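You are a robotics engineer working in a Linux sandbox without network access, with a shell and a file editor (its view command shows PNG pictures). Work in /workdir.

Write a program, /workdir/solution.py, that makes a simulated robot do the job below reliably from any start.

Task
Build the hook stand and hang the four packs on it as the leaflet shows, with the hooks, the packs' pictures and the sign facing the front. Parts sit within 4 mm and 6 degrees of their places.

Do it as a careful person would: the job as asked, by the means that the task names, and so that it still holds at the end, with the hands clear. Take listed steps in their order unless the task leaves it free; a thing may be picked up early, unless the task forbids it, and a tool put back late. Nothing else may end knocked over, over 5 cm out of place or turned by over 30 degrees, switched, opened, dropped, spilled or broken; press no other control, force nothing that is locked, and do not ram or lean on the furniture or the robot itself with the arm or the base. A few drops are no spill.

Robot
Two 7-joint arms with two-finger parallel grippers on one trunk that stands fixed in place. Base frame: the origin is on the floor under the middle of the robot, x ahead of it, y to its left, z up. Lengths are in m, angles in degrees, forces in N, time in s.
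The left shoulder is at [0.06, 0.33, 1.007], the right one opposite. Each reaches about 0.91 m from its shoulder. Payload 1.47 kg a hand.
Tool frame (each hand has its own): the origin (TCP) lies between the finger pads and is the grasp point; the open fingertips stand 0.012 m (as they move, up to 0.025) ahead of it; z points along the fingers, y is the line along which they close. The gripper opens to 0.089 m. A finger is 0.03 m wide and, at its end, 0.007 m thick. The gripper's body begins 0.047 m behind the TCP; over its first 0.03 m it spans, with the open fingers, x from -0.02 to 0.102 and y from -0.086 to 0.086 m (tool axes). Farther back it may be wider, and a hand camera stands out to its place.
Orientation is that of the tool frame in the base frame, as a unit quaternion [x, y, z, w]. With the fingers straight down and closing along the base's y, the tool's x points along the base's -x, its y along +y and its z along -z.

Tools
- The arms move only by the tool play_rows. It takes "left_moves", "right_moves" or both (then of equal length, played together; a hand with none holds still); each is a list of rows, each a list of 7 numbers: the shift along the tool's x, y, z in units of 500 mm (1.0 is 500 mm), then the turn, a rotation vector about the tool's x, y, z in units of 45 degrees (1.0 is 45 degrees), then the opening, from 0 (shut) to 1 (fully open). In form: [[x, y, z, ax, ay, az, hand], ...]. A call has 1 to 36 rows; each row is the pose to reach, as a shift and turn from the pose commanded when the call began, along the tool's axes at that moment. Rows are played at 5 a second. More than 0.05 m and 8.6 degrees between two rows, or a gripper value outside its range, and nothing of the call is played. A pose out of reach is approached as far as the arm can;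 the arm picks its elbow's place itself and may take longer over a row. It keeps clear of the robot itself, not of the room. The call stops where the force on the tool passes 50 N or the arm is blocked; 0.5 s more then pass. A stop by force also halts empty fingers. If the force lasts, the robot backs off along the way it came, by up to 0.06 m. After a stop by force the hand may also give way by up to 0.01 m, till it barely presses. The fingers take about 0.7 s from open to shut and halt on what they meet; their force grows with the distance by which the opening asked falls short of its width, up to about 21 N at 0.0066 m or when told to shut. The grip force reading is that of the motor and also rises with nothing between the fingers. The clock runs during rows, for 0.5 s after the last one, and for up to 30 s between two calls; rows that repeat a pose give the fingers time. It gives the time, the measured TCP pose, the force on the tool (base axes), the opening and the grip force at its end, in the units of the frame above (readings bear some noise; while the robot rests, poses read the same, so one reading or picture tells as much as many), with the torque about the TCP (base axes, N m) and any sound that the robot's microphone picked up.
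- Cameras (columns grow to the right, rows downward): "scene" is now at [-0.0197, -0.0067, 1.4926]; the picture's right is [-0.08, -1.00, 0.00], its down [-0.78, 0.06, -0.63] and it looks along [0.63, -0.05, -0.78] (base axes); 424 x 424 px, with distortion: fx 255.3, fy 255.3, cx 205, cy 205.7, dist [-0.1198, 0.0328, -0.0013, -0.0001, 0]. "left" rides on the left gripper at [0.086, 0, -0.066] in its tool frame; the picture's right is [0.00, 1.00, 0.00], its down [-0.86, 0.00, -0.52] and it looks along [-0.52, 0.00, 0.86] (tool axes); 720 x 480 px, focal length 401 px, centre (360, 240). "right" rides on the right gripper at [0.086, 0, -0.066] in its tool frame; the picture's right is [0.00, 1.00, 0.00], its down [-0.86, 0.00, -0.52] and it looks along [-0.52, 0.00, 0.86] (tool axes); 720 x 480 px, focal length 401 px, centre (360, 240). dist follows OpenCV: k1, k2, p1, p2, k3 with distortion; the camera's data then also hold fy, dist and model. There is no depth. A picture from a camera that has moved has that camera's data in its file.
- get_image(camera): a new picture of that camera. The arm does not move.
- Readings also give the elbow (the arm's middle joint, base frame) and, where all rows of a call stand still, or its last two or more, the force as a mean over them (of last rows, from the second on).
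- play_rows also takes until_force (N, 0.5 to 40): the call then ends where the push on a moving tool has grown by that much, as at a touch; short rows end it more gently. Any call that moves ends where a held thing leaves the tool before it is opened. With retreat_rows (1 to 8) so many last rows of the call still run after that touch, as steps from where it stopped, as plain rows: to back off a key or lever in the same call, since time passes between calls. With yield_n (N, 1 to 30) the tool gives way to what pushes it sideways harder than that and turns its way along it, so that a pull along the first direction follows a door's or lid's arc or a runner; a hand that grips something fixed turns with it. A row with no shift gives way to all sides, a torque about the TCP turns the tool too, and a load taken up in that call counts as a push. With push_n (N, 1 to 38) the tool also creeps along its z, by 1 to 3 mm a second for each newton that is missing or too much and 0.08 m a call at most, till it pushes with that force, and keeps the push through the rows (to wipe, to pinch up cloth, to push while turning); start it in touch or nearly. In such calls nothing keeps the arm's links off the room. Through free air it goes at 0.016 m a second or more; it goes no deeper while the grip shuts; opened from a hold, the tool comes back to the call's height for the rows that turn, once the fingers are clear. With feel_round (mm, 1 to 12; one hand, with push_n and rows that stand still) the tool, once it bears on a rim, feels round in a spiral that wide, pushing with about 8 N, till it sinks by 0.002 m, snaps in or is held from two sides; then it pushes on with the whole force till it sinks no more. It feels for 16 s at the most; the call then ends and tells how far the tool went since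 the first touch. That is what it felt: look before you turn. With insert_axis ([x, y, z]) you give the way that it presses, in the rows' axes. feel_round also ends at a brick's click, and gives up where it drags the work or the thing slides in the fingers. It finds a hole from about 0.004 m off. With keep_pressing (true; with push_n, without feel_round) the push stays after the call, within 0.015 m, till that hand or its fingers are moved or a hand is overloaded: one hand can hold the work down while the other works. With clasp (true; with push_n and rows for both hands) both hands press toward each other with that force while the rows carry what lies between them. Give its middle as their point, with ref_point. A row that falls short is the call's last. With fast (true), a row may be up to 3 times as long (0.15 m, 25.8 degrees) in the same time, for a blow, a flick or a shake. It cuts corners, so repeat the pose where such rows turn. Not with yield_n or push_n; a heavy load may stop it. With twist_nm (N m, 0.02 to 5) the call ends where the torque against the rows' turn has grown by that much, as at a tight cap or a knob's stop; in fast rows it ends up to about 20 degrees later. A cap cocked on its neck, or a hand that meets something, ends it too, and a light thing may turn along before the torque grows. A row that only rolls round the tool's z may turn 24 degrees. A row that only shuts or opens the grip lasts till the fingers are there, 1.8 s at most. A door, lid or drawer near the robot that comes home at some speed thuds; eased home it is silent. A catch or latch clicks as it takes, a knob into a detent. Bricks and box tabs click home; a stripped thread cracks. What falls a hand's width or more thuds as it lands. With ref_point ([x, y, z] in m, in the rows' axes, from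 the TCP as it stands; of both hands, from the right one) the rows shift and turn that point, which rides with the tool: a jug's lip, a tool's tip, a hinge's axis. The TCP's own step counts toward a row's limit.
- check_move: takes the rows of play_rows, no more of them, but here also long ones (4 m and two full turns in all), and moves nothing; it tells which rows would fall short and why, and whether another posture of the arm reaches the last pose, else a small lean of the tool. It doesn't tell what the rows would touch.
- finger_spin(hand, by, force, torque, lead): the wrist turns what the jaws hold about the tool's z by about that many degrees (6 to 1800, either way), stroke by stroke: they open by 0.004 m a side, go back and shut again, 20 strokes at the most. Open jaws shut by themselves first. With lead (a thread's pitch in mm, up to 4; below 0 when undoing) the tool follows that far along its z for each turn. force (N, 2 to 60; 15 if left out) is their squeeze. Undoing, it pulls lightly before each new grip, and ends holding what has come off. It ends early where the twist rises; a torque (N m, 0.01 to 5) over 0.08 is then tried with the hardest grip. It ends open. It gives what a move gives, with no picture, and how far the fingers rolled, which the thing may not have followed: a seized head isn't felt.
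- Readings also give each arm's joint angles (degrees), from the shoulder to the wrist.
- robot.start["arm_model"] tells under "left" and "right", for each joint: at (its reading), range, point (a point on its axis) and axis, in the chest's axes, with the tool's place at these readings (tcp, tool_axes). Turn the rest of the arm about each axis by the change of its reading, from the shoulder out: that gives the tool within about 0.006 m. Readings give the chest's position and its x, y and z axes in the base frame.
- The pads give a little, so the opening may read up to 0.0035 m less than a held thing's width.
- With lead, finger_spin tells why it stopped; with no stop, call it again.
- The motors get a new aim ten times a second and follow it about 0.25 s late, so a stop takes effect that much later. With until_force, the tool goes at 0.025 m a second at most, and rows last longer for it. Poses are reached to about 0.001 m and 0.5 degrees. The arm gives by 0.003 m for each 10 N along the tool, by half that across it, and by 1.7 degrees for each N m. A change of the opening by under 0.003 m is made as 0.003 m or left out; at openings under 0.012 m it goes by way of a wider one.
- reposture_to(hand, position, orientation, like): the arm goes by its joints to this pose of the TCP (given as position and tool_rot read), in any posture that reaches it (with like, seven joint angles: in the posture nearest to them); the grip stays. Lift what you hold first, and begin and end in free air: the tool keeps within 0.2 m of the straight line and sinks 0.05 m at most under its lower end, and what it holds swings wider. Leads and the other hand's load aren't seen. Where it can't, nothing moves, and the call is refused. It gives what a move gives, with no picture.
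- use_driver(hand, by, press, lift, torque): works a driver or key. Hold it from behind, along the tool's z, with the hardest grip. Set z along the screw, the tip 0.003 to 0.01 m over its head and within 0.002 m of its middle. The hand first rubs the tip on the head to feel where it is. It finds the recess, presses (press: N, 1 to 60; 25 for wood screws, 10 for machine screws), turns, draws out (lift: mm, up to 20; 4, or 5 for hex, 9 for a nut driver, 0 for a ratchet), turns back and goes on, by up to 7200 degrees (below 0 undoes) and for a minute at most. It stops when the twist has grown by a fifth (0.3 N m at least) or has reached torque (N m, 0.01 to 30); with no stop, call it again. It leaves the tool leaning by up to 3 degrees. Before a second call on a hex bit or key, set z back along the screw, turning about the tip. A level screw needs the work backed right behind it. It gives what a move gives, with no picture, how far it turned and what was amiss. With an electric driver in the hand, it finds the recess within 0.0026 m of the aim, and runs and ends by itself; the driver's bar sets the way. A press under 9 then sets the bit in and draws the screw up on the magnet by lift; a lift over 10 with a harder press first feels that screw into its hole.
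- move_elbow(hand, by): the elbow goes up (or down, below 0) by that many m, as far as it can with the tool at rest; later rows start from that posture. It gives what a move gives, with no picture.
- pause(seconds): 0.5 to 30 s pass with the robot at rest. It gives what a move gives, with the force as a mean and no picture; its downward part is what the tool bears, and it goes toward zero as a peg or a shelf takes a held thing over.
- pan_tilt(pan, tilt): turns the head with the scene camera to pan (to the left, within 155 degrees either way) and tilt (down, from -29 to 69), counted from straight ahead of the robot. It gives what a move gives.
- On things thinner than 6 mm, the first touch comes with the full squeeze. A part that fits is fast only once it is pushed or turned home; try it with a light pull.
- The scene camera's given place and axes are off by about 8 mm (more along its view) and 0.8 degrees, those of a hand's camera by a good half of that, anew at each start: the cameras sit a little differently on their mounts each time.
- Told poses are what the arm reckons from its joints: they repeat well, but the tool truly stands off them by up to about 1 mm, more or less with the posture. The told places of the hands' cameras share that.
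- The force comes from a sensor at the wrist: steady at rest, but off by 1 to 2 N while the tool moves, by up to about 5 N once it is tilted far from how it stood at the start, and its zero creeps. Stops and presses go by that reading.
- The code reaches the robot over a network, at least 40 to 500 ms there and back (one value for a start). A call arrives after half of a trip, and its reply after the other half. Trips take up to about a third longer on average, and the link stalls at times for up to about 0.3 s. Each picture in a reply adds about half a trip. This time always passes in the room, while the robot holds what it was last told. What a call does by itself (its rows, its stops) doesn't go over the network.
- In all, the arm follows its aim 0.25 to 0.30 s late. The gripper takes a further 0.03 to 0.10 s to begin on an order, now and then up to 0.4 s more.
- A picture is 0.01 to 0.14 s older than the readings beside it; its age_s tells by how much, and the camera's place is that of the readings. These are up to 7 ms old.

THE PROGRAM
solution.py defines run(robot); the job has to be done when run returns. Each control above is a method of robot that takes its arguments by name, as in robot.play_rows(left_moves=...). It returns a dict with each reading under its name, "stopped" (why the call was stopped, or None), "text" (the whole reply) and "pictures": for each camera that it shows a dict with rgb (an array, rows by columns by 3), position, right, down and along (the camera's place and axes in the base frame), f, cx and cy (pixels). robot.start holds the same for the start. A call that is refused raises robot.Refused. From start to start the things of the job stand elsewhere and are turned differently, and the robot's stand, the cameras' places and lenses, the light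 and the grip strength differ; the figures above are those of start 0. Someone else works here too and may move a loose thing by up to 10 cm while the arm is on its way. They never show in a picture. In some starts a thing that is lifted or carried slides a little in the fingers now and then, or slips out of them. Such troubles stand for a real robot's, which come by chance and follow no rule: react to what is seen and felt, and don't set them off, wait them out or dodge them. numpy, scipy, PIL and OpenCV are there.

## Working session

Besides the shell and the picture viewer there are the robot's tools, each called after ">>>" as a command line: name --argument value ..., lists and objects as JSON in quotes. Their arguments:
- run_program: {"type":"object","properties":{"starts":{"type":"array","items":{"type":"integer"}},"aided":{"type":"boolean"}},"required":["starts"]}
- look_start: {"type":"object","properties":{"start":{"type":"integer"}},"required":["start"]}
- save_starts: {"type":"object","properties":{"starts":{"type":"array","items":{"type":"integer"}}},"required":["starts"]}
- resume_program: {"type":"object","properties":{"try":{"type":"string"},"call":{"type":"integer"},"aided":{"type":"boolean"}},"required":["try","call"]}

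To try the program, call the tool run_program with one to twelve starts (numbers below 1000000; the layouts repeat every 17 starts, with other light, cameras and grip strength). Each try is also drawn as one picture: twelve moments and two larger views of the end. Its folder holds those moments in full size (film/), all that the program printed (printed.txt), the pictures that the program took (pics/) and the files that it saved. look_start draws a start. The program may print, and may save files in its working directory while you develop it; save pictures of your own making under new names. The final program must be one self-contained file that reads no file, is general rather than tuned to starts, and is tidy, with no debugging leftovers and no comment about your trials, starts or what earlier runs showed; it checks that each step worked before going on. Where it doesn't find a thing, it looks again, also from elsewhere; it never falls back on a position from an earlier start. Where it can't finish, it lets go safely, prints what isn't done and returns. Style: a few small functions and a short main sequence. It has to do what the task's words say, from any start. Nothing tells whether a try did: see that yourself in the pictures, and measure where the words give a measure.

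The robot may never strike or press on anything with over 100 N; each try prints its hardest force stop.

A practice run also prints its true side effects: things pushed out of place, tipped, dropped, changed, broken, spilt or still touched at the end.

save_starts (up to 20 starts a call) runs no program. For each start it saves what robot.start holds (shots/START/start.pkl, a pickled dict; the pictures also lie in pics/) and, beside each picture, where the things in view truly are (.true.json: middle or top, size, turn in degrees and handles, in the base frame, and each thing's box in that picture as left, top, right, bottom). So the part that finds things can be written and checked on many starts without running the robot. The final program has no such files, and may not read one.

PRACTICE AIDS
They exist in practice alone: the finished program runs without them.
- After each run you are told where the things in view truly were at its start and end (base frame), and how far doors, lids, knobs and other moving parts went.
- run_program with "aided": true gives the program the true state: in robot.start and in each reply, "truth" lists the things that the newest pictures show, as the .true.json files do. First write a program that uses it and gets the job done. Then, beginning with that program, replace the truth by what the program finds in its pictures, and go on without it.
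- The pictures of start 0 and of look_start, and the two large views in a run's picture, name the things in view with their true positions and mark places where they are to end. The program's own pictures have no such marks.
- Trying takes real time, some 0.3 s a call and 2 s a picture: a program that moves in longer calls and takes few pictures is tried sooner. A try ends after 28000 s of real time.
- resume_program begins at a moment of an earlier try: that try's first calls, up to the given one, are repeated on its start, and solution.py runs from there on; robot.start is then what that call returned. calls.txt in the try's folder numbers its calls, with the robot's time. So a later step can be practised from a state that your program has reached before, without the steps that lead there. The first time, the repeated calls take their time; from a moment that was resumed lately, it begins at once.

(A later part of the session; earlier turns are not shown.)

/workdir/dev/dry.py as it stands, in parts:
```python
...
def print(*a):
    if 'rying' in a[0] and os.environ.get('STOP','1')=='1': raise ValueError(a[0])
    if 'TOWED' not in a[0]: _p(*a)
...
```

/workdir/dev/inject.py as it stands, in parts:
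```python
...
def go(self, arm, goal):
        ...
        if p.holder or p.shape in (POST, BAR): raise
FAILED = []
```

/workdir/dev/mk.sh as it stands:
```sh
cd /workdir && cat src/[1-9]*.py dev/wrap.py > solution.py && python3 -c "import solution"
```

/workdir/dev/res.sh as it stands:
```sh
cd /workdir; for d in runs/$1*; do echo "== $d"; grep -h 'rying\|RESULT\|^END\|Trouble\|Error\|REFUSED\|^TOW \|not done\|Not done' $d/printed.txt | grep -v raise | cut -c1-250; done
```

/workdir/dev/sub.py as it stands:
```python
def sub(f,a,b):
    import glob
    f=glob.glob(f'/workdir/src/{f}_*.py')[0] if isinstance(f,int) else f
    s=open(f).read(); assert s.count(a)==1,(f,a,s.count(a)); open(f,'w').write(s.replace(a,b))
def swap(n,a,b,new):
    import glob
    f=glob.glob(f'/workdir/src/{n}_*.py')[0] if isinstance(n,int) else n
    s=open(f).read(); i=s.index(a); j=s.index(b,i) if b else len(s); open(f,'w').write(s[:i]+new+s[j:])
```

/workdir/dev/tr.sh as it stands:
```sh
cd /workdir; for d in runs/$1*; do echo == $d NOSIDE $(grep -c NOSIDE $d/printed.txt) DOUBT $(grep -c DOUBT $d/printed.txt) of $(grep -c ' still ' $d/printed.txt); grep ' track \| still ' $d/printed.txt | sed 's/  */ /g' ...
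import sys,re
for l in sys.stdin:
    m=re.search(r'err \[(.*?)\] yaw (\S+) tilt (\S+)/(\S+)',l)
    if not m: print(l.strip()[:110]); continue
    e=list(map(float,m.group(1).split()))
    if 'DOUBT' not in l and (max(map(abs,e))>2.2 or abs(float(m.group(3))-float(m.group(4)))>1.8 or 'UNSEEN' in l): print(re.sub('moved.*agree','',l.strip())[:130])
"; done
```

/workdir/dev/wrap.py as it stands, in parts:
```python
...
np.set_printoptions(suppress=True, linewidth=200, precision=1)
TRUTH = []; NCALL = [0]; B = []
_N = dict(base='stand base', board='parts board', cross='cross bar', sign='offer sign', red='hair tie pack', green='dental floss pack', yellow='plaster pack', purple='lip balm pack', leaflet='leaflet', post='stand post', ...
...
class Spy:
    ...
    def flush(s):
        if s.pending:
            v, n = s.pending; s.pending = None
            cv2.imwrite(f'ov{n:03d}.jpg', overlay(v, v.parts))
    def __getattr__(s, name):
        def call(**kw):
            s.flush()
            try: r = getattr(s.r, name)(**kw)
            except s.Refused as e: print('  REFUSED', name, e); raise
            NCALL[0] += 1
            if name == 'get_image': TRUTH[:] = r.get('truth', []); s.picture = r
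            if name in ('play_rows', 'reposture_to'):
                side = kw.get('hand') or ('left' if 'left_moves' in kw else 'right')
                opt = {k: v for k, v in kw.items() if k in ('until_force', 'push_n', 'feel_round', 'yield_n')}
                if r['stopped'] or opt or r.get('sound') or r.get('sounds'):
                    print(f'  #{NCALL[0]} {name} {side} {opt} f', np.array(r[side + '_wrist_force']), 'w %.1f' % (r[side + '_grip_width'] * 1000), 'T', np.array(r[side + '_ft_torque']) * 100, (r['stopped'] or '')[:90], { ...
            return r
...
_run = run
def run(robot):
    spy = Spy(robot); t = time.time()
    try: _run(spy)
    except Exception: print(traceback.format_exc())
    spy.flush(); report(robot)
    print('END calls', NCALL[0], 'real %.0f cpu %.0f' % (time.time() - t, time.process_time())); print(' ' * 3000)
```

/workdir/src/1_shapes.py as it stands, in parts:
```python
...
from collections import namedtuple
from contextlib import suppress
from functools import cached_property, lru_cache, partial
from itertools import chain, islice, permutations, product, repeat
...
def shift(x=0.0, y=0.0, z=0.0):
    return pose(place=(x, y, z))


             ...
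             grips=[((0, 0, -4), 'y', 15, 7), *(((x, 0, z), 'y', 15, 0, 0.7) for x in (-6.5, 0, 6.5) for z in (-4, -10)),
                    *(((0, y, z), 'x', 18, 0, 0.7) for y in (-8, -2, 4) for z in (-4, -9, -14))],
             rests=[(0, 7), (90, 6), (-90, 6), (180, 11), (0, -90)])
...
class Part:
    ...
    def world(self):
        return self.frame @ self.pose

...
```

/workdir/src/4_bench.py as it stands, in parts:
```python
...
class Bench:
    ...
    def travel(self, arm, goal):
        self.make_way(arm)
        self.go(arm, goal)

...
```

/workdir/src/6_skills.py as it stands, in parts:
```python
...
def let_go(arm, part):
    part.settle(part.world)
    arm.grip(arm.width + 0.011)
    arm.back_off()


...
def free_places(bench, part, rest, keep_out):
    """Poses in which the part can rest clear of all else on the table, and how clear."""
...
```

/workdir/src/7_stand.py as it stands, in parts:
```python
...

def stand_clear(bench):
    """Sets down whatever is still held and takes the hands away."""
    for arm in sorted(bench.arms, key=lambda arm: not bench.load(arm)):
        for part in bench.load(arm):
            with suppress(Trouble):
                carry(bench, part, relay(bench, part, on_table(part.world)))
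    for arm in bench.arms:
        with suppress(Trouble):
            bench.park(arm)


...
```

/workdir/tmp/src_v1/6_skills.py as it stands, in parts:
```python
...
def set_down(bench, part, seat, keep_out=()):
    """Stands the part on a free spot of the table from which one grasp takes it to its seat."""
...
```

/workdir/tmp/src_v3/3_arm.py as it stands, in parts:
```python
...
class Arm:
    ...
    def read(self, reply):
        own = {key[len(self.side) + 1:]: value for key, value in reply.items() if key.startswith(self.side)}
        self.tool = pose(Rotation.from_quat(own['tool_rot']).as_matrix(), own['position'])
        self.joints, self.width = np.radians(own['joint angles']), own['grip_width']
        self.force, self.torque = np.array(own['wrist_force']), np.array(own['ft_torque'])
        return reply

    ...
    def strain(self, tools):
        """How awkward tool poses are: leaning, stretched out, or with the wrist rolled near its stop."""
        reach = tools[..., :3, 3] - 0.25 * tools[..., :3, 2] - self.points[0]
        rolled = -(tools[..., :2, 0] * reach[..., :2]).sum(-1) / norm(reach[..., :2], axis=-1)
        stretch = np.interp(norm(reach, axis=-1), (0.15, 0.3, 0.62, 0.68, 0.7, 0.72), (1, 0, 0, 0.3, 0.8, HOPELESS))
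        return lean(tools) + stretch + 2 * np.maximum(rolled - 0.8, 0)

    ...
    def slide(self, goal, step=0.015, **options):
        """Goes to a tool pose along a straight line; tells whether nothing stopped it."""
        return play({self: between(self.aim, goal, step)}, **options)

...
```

View /workdir/tmp/a.png

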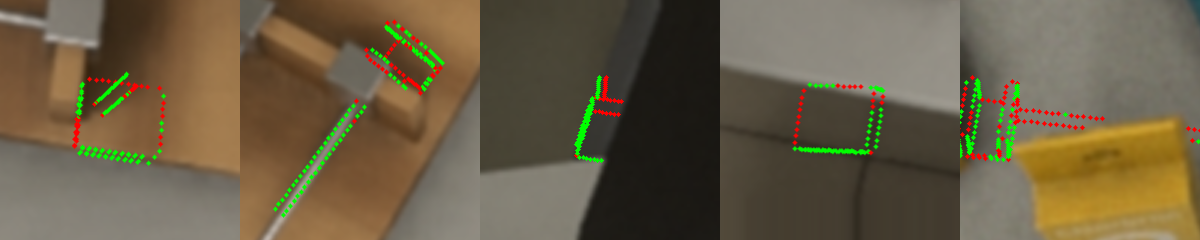

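```bash
cd /workdir && cat > tmp/e.py <<'E'
exec(open('/workdir/dev/sub.py').read())
swap(7,"def stand_clear(","def run(",'''def set_down(bench, part):
    """Lowers a held part onto a free place, however it sits in the fingers, and lets go."""
    arm = part.holder
    rest = max(part.shape.rests, key=lambda rest: rest[2, :3] @ part.world[2, :3])
    places, clear = free_places(bench, part, rest, ())
    tools = shift(z=0.06) @ places @ inv(part.pose)
    bench.travel(arm, tools[np.argmin(arm.strain(tools) - 20 * np.minimum(clear, 0.12))])
    arm.slide(shift(z=-0.08) @ arm.aim, step=0.003, until_force=4)
    let_go(arm, part)


def stand_clear(bench):
    """Sets down whatever is still held and takes the hands away."""
    steps = [partial(set_down, bench, part) for part in bench.parts if part.holder]
    for step in steps + [partial(bench.park, arm) for arm in bench.arms]:
        try:
            step()
        except Trouble as trouble:
            print(f'The hands may not be clear: {trouble}.')


''')
sub(1,"from contextlib import suppress\n","")
sub(1,"for z in (-4, -9, -14))],","for z in (-4, -9, -14)),\n                    *(((x, 0, -8.6), 'z', 22.8, 0, 1.2) for x in (-5, 0, 5))],")
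sub('/workdir/dev/wrap.py',"            s.flush()\n            try:","            s.flush()\n            if time.time() - T0 > LIMIT[0]: raise TimeoutError\n            try:")
sub('/workdir/dev/wrap.py',"TRUTH = [];","T0 = time.time(); LIMIT = [2100]; TRUTH = [];")
E
python3 tmp/e.py; sed -i 's/^FAILED = \[\]/FAILED = []; LIMIT[0] = 3000/' dev/inject.py; sh dev/mk.sh; rm -f runs/023_start26/ov*.jpg
```

```text
(no output)
```

>>> run_program --starts '[29,25,26,22,24,32]' --aided true

```text
start 29: the program ran to its end; ended at 904 s after 488 calls; force stops 0; side effects: none; picture: runs/024_start29/film.png
truly, at the start (base frame, m): stand base middle [0.695, -0.008, 0.765], turned -175.0 degrees; stand post middle [0.691, 0.401, 0.853], turned -62.0 degrees; stand post middle [0.733, 0.322, 0.853], turned -62.0 degrees; cross bar middle [0.441, 0.002, 0.753], turned -90.0 degrees; display hook middle [0.585, 0.375, 0.78], turned -62.0 degrees; display hook middle [0.608, 0.333, 0.78], turned -62.0 degrees; display hook middle [0.63, 0.291, 0.78], turned -62.0 degrees; display hook middle [0.653, 0.248, 0.78], turned -62.0 degrees; hair tie pack middle [0.504, -0.272, 0.788], turned -102.0 degrees; dental floss pack middle [0.572, -0.163, 0.788], turned -82.0 degrees; plaster pack middle [0.66, -0.295, 0.788], turned -118.0 degrees; lip balm pack middle [0.799, -0.328, 0.788], turned 38.0 degrees; offer sign middle [0.487, 0.039, 0.769], turned 86.0 degrees
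truly, at the end (base frame, m): stand base middle [0.622, 0.08, 0.765], turned -168.0 degrees; stand post middle [0.761, 0.079, 0.849], turned -78.0 degrees; stand post middle [0.496, 0.023, 0.849], turned -78.0 degrees; cross bar middle [0.628, 0.052, 0.921], turned 12.0 degrees; display hook middle [0.526, 0.061, 0.919], turned -168.0 degrees; display hook middle [0.591, 0.075, 0.919], turned -168.0 degrees; display hook middle [0.655, 0.089, 0.919], turned -168.0 degrees; display hook middle [0.72, 0.103, 0.919], turned -168.0 degrees; hair tie pack middle [0.719, 0.111, 0.874], turned -168.0 degrees; dental floss pack middle [0.654, 0.096, 0.874], turned -168.0 degrees; plaster pack middle [0.589, 0.081, 0.874], turned -168.0 degrees; lip balm pack middle [0.524, 0.067, 0.874], turned -168.0 degrees; offer sign middle [0.629, 0.053, 0.959], turned -168.0 degrees

start 25: the program ran to its end; ended at 1068 s after 538 calls; force stops 0; side effects: none; picture: runs/024_start25/film.png
truly, at the start (base frame, m): stand base middle [0.741, 0.127, 0.765], turned 77.0 degrees; stand post middle [0.694, 0.453, 0.853], turned -124.0 degrees; stand post middle [0.643, 0.379, 0.853], turned -124.0 degrees; cross bar middle [0.587, 0.093, 0.753], turned 101.0 degrees; display hook middle [0.622, 0.535, 0.78], turned -124.0 degrees; display hook middle [0.595, 0.495, 0.78], turned -124.0 degrees; display hook middle [0.568, 0.456, 0.78], turned -124.0 degrees; display hook middle [0.541, 0.416, 0.78], turned -124.0 degrees; hair tie pack middle [0.53, -0.18, 0.788], turned -53.0 degrees; dental floss pack middle [0.661, -0.097, 0.788], turned -97.0 degrees; plaster pack middle [0.59, -0.09, 0.788], turned -109.0 degrees; lip balm pack middle [0.703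, -0.298, 0.788], turned 72.0 degrees; offer sign middle [0.505, 0.102, 0.769], turned -91.0 degrees
truly, at the end (base frame, m): stand base middle [0.564, 0.121, 0.765], turned 75.0 degrees; stand post middle [0.501, -0.002, 0.849], turned -105.0 degrees; stand post middle [0.57, 0.259, 0.849], turned -105.0 degrees; cross bar middle [0.536, 0.128, 0.921], turned -105.0 degrees; display hook middle [0.591, 0.215, 0.918], turned 75.0 degrees; display hook middle [0.574, 0.151, 0.918], turned 75.0 degrees; display hook middle [0.557, 0.088, 0.918], turned 75.0 degrees; display hook middle [0.54, 0.024, 0.918], turned 75.0 degrees; hair tie pack middle [0.544, 0.023, 0.874], turned 75.0 degrees; dental floss pack middle [0.563, 0.088, 0.874], turned 75.0 degrees; plaster pack middle [0.579, 0.151, 0.874], turned 75.0 degrees; lip balm pack middle [0.595, 0.215, 0.874], turned 75.0 degrees; offer sign middle [0.537, 0.128, 0.959], turned 75.0 degrees

start 26: the program ran to its end; ended at 790 s after 396 calls; force stops 0; side effects: none; picture: runs/024_start26/film.png
truly, at the start (base frame, m): stand base middle [0.533, -0.011, 0.765], turned 89.0 degrees; stand post middle [0.561, 0.37, 0.853], turned -109.0 degrees; stand post middle [0.533, 0.285, 0.853], turned -109.0 degrees; cross bar middle [0.774, 0.11, 0.753], turned -66.0 degrees; display hook middle [0.47, 0.429, 0.78], turned -109.0 degrees; display hook middle [0.455, 0.384, 0.78], turned -109.0 degrees; display hook middle [0.44, 0.338, 0.78], turned -109.0 degrees; display hook middle [0.424, 0.293, 0.78], turned -109.0 degrees; hair tie pack middle [0.589, -0.242, 0.788], turned 57.0 degrees; dental floss pack middle [0.674, -0.252, 0.788], turned -48.0 degrees; plaster pack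 middle [0.42, -0.134, 0.788], turned -21.0 degrees; lip balm pack middle [0.684, -0.191, 0.788], turned -99.0 degrees; offer sign middle [0.366, 0.058, 0.769], turned -88.0 degrees; parts board middle [0.49, 0.346, 0.765], turned -109.0 degrees
truly, at the end (base frame, m): stand base middle [0.533, -0.011, 0.765], turned 89.0 degrees; stand post middle [0.501, -0.146, 0.849], turned -91.0 degrees; stand post middle [0.506, 0.124, 0.849], turned -91.0 degrees; cross bar middle [0.505, -0.011, 0.921], turned -91.0 degrees; display hook middle [0.537, 0.087, 0.919], turned 89.0 degrees; display hook middle [0.536, 0.022, 0.919], turned 89.0 degrees; display hook middle [0.535, -0.045, 0.919], turned 89.0 degrees; display hook middle [0.533, -0.11, 0.919], turned 89.0 degrees; hair tie pack middle [0.54, -0.11, 0.874], turned 89.0 degrees; dental floss pack middle [0.541, -0.046, 0.874], turned 89.0 degrees; plaster pack middle [0.542, 0.023, 0.874], turned 89.0 degrees; lip balm pack middle [0.542, 0.088, 0.874], turned 89.0 degrees; offer sign middle [0.506, -0.011, 0.959], turned 89.0 degrees; parts board middle [0.491, 0.346, 0.765], turned -109.0 degrees

start 22: the program ran to its end; ended at 928 s after 422 calls; force stops 0; side effects: none; picture: runs/024_start22/film.png
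truly, at the start (base frame, m): stand base middle [0.744, -0.132, 0.765], turned 99.0 degrees; stand post middle [0.754, 0.279, 0.853], turned -66.0 degrees; stand post middle [0.791, 0.197, 0.853], turned -66.0 degrees; cross bar middle [0.575, -0.186, 0.753], turned -84.0 degrees; display hook middle [0.646, 0.26, 0.78], turned -66.0 degrees; display hook middle [0.666, 0.216, 0.78], turned -66.0 degrees; display hook middle [0.686, 0.172, 0.78], turned -66.0 degrees; display hook middle [0.706, 0.129, 0.78], turned -66.0 degrees; hair tie pack middle [0.733, -0.49, 0.788], turned -50.0 degrees; dental floss pack middle [0.681, -0.363, 0.788], turned -106.0 degrees; plaster pack middle [0.562, -0.383, 0.788], turned -87.0 degrees; lip balm pack middle [0.791, -0.385, 0.788], turned -105.0 degrees; offer sign middle [0.487, -0.107, 0.769], turned 80.0 degrees
truly, at the end (base frame, m): stand base middle [0.534, -0.09, 0.765], turned 85.0 degrees; stand post middle [0.492, -0.221, 0.849], turned -96.0 degrees; stand post middle [0.517, 0.048, 0.849], turned -95.0 degrees; cross bar middle [0.505, -0.087, 0.921], turned -95.0 degrees; display hook middle [0.544, 0.007, 0.92], turned 85.0 degrees; display hook middle [0.538, -0.058, 0.92], turned 85.0 degrees; display hook middle [0.532, -0.124, 0.921], turned 85.0 degrees; display hook middle [0.526, -0.19, 0.92], turned 85.0 degrees; hair tie pack middle [0.733, -0.49, 0.788], turned -50.0 degrees; dental floss pack middle [0.681, -0.363, 0.788], turned -106.0 degrees; plaster pack middle [0.476, -0.722, 0.788], turned 0.0 degrees; lip balm pack middle [0.791, -0.385, 0.788], turned -105.0 degrees; offer sign middle [0.601, -0.562, 0.769], turned 150.0 degrees

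start 24: the program ran to its end; ended at 1045 s after 534 calls; force stops 0; side effects: none; picture: runs/024_start24/film.png
truly, at the start (base frame, m): stand base middle [0.673, -0.027, 0.765], turned -145.0 degrees; stand post middle [0.649, 0.325, 0.853], turned -117.0 degrees; stand post middle [0.607, 0.245, 0.853], turned -117.0 degrees; cross bar middle [0.46, -0.124, 0.753], turned -96.0 degrees; display hook middle [0.568, 0.398, 0.78], turned -117.0 degrees; display hook middle [0.546, 0.355, 0.78], turned -117.0 degrees; display hook middle [0.524, 0.313, 0.78], turned -117.0 degrees; display hook middle [0.502, 0.27, 0.78], turned -117.0 degrees; hair tie pack middle [0.531, -0.414, 0.788], turned -143.0 degrees; dental floss pack middle [0.626, -0.219, 0.788], turned -63.0 degrees; plaster pack middle [0.449, -0.35, 0.788], turned -136.0 degrees; lip balm pack middle [0.716, -0.31, 0.788], turned -93.0 degrees; offer sign middle [0.387, -0.09, 0.769], turned -82.0 degrees; parts board middle [0.575, 0.313, 0.765], turned -117.0 degrees; leaflet middle [0.934, -0.05, 1.013], turned -90.0 degrees
truly, at the end (base frame, m): stand base middle [0.495, 0.011, 0.765], turned -104.0 degrees; stand post middle [0.556, 0.136, 0.849], turned -104.0 degrees; stand post middle [0.492, -0.127, 0.849], turned -104.0 degrees; cross bar middle [0.523, 0.005, 0.921], turned -104.0 degrees; display hook middle [0.47, -0.083, 0.919], turned -104.0 degrees; display hook middle [0.486, -0.02, 0.919], turned -104.0 degrees; display hook middle [0.501, 0.045, 0.919], turned -104.0 degrees; display hook middle [0.515, 0.102, 0.921], turned -104.0 degrees; hair tie pack middle [0.509, 0.103, 0.877], turned -104.0 degrees; dental floss pack middle [0.495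, 0.045, 0.874], turned -104.0 degrees; plaster pack middle [0.479, -0.018, 0.875], turned -104.0 degrees; lip balm pack middle [0.465, -0.083, 0.874], turned -104.0 degrees; offer sign middle [0.522, 0.004, 0.959], turned -104.0 degrees

start 32: the program ran to its end; ended at 932 s after 511 calls; force stops 0; side effects: none; picture: runs/024_start32/film.png
truly, at the start (base frame, m): stand base middle [0.761, 0.05, 0.765], turned 37.0 degrees; stand post middle [0.726, 0.385, 0.853], turned -87.0 degrees; stand post middle [0.73, 0.295, 0.853], turned -87.0 degrees; cross bar middle [0.541, 0.07, 0.753], turned -85.0 degrees; display hook middle [0.619, 0.407, 0.78], turned -87.0 degrees; display hook middle [0.622, 0.359, 0.78], turned -87.0 degrees; display hook middle [0.624, 0.311, 0.78], turned -87.0 degrees; display hook middle [0.626, 0.263, 0.78], turned -87.0 degrees; hair tie pack middle [0.559, -0.412, 0.788], turned 96.0 degrees; dental floss pack middle [0.727, -0.26, 0.788], turned -77.0 degrees; plaster pack middle [0.676, -0.325, 0.788], turned -82.0 degrees; lip balm pack middle [0.719, -0.409, 0.788], turned -120.0 degrees; offer sign middle [0.45, 0.093, 0.769], turned -76.0 degrees; parts board middle [0.668, 0.337, 0.765], turned -87.0 degrees
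truly, at the end (base frame, m): stand base middle [0.528, -0.073, 0.765], turned 68.0 degrees; stand post middle [0.45, -0.187, 0.849], turned -112.0 degrees; stand post middle [0.551, 0.063, 0.849], turned -112.0 degrees; cross bar middle [0.502, -0.062, 0.921], turned 68.0 degrees; display hook middle [0.566, 0.017, 0.919], turned 68.0 degrees; display hook middle [0.542, -0.044, 0.919], turned 68.0 degrees; display hook middle [0.517, -0.105, 0.919], turned 68.0 degrees; display hook middle [0.492, -0.166, 0.919], turned 68.0 degrees; hair tie pack middle [0.499, -0.168, 0.874], turned 68.0 degrees; dental floss pack middle [0.524, -0.107, 0.874], turned 68.0 degrees; plaster pack middle [0.549, -0.047, 0.874], turned 68.0 degrees; lip balm pack middle [0.572, 0.015, 0.874], turned 68.0 degrees; offer sign middle [0.502, -0.062, 0.959], turned 68.0 degrees
```

```bash
cd /workdir; sed -i "s/\\\\|^TOW //" dev/res.sh; sh dev/res.sh 024 | uniq -c | sed 's/^ *1 //; s/  */ /g'; sh dev/tr.sh 024 | grep -v ^== | head -20
```

```text
== runs/024_start22
Trying again: the base is not where it was.
Stopped: the base is not to be seen. Not done: red pack, yellow pack, green pack, purple pack, sign.
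RESULT BAD post 1,0,0/-1/0 post 1,0,0/0/0 bar 0,-1,0/0/0 hook -1,-1,0/0/2 hook -1,-1,1/0/0 hook -1,-1,0/0/3 hook -1,0,0/0/3 pack -281,-227,-88/-135/0 pack -225,-164,-88/169/0 pack -668,7,-88/-85/0 pack -369,-275,-88/170/0 sign -464,-140,-190/65/0
END calls 420 real 1062 cpu 166
== runs/024_start24
Trying again: the base is not where it was.
Trying again: the cross bar is not where it was.
Trying again: the left arm was stopped (left hand): the held thing left the tool; the commanded pose is now the measured one.
RESULT BAD post -1,0,0/0/1 post 0,0,0/0/1 bar -1,-1,0/0/1 hook 6,-2,1/0/14 hook -1,-2,-1/0/4 hook -1,-1,-1/0/4 hook -2,-2,-1/0/4 pack 6,0,1/0/4 pack 0,0,-2/0/1 pack -1,-1,-1/0/1 pack -1,1,-2/0/1 sign 0,-2,0/0/1
END calls 532 real 1149 cpu 199
== runs/024_start25
Trying again: the cross bar is not where it was.
 REFUSED reposture_to it found no way there; nothing moved
RESULT BAD post 0,-1,0/0/1 post 0,-1,0/0/1 bar 0,-1,0/0/3 hook -1,-1,-2/0/6 hook -1,-1,-2/0/6 hook -1,-2,-2/0/6 hook -1,-2,-2/0/6 pack -1,2,-2/0/1 pack 1,1,-2/0/2 pack 0,1,-2/0/1 pack 0,2,-2/0/1 sign 0,-2,0/0/3
END calls 535 real 1252 cpu 279
== runs/024_start26
RESULT OK post -1,-1,0/0/1 post -1,-1,0/0/1 bar -1,-2,0/0/2 hook 0,-1,-1/0/4 hook -1,-2,-1/0/4 hook 0,-2,-1/0/4 hook -1,-2,-1/0/4 pack 0,-1,-2/0/1 pack -2,-1,-2/0/1 pack 1,0,-2/0/1 pack 0,1,-2/0/1 sign 0,-3,0/0/2
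END calls 394 real 942 cpu 156
== runs/024_start29
 5 REFUSED reposture_to it found no way there; nothing moved
RESULT OK post -1,0,0/0/1 post 0,0,0/0/1 bar 0,-1,0/0/2 hook -2,-2,-1/0/4 hook -1,-1,-1/0/4 hook -2,-1,-1/0/4 hook -1,-1,-1/0/4 pack -2,-2,-2/0/1 pack -2,-1,-2/0/1 pack -1,0,-2/0/1 pack 0,0,-2/0/1 sign -1,-2,0/0/2
END calls 481 real 1053 cpu 190
== runs/024_start32
 2 Trying again: no hand gets at the socket.
RESULT OK post 0,0,0/0/1 post 0,0,0/0/1 bar 0,-2,0/0/2 hook -1,-1,-1/0/4 hook -1,-1,-1/0/4 hook -1,-2,-1/0/4 hook -1,-1,-1/0/4 pack 0,-1,-2/0/1 pack 0,-1,-2/0/1 pack -1,-2,-2/0/1 pack -1,0,-2/0/1 sign 0,-2,0/0/2
END calls 509 real 1069 cpu 196
v267 track hook 3  0.94 err [-0.5 0.3 0.4] yaw -0.5 tilt 4.0/0
v270 track hook 3  0.96 err [0.2 0.2 0.2] yaw -0.4 tilt 0.1/4
v274 track hook 3  0.94 err [-0.6 -0.4 -0.2] yaw -0.4 tilt 0.1/4
v325 track hook 1  0.96 err [-0.3 0.2 -0.3] yaw -0.5 tilt 0.1/2
v219 track cross bar*  0.80 err [-0.9 1.2 2.4] yaw 0.0 tilt 0.1/0 [-0.4 2.2 1. ][-0.2 0.1 0.3]
v249 track hook 1  0.91 err [ 0.4 3.3 -5.3] yaw -0.1 tilt 1.5/1
v252 track hook 1  0.83 err [ 0. 2.7 -5.1] yaw -0.1 tilt 0.1/1
v256 track hook 1  0.93 err [ 0.2 2.8 -4.9] yaw -0.1 tilt 0.1/1
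v316 track hook 2  0.87 err [ 0.1 1.2 -3.3] yaw -0.1 tilt 1.3/1
v319 track hook 2  0.90 err [ 0.6 1.2 -2.7] yaw -0.1 tilt 0.3/0
v323 track hook 2  0.87 err [ 0.5 1.1 -3.5] yaw -0.1 tilt 0.3/1
v342 track hook 3  0.88 err [ 1.1 3.7 -0.4] yaw -0.6 tilt 0.2/1
v345 track hook 3  0.90 err [ 0.8 3.6 -0.3] yaw 0.3 tilt 0.3/1
v349 track hook 3  0.88 err [1.1 3. 0.1] yaw 0.3 tilt 0.3/1
v368 track hook 4  0.83 err [0.7 3.2 0.3] yaw -0.2 tilt 0.4/1
v371 track hook 4  0.83 err [ 0.9 3.3 -0.2] yaw -0.2 tilt 0.4/1
v375 track hook 4  0.93 err [ 1.1 2.7 -1.2] yaw 0.4 tilt 0.4/1
v358 track hook 4  0.93 err [ 0.2 1. -1.1] yaw 0.3 tilt 4.1/0
v362 track hook 4  0.90 err [ 0.7 0.7 -1.2] yaw 0.3 tilt 0.4/4
```

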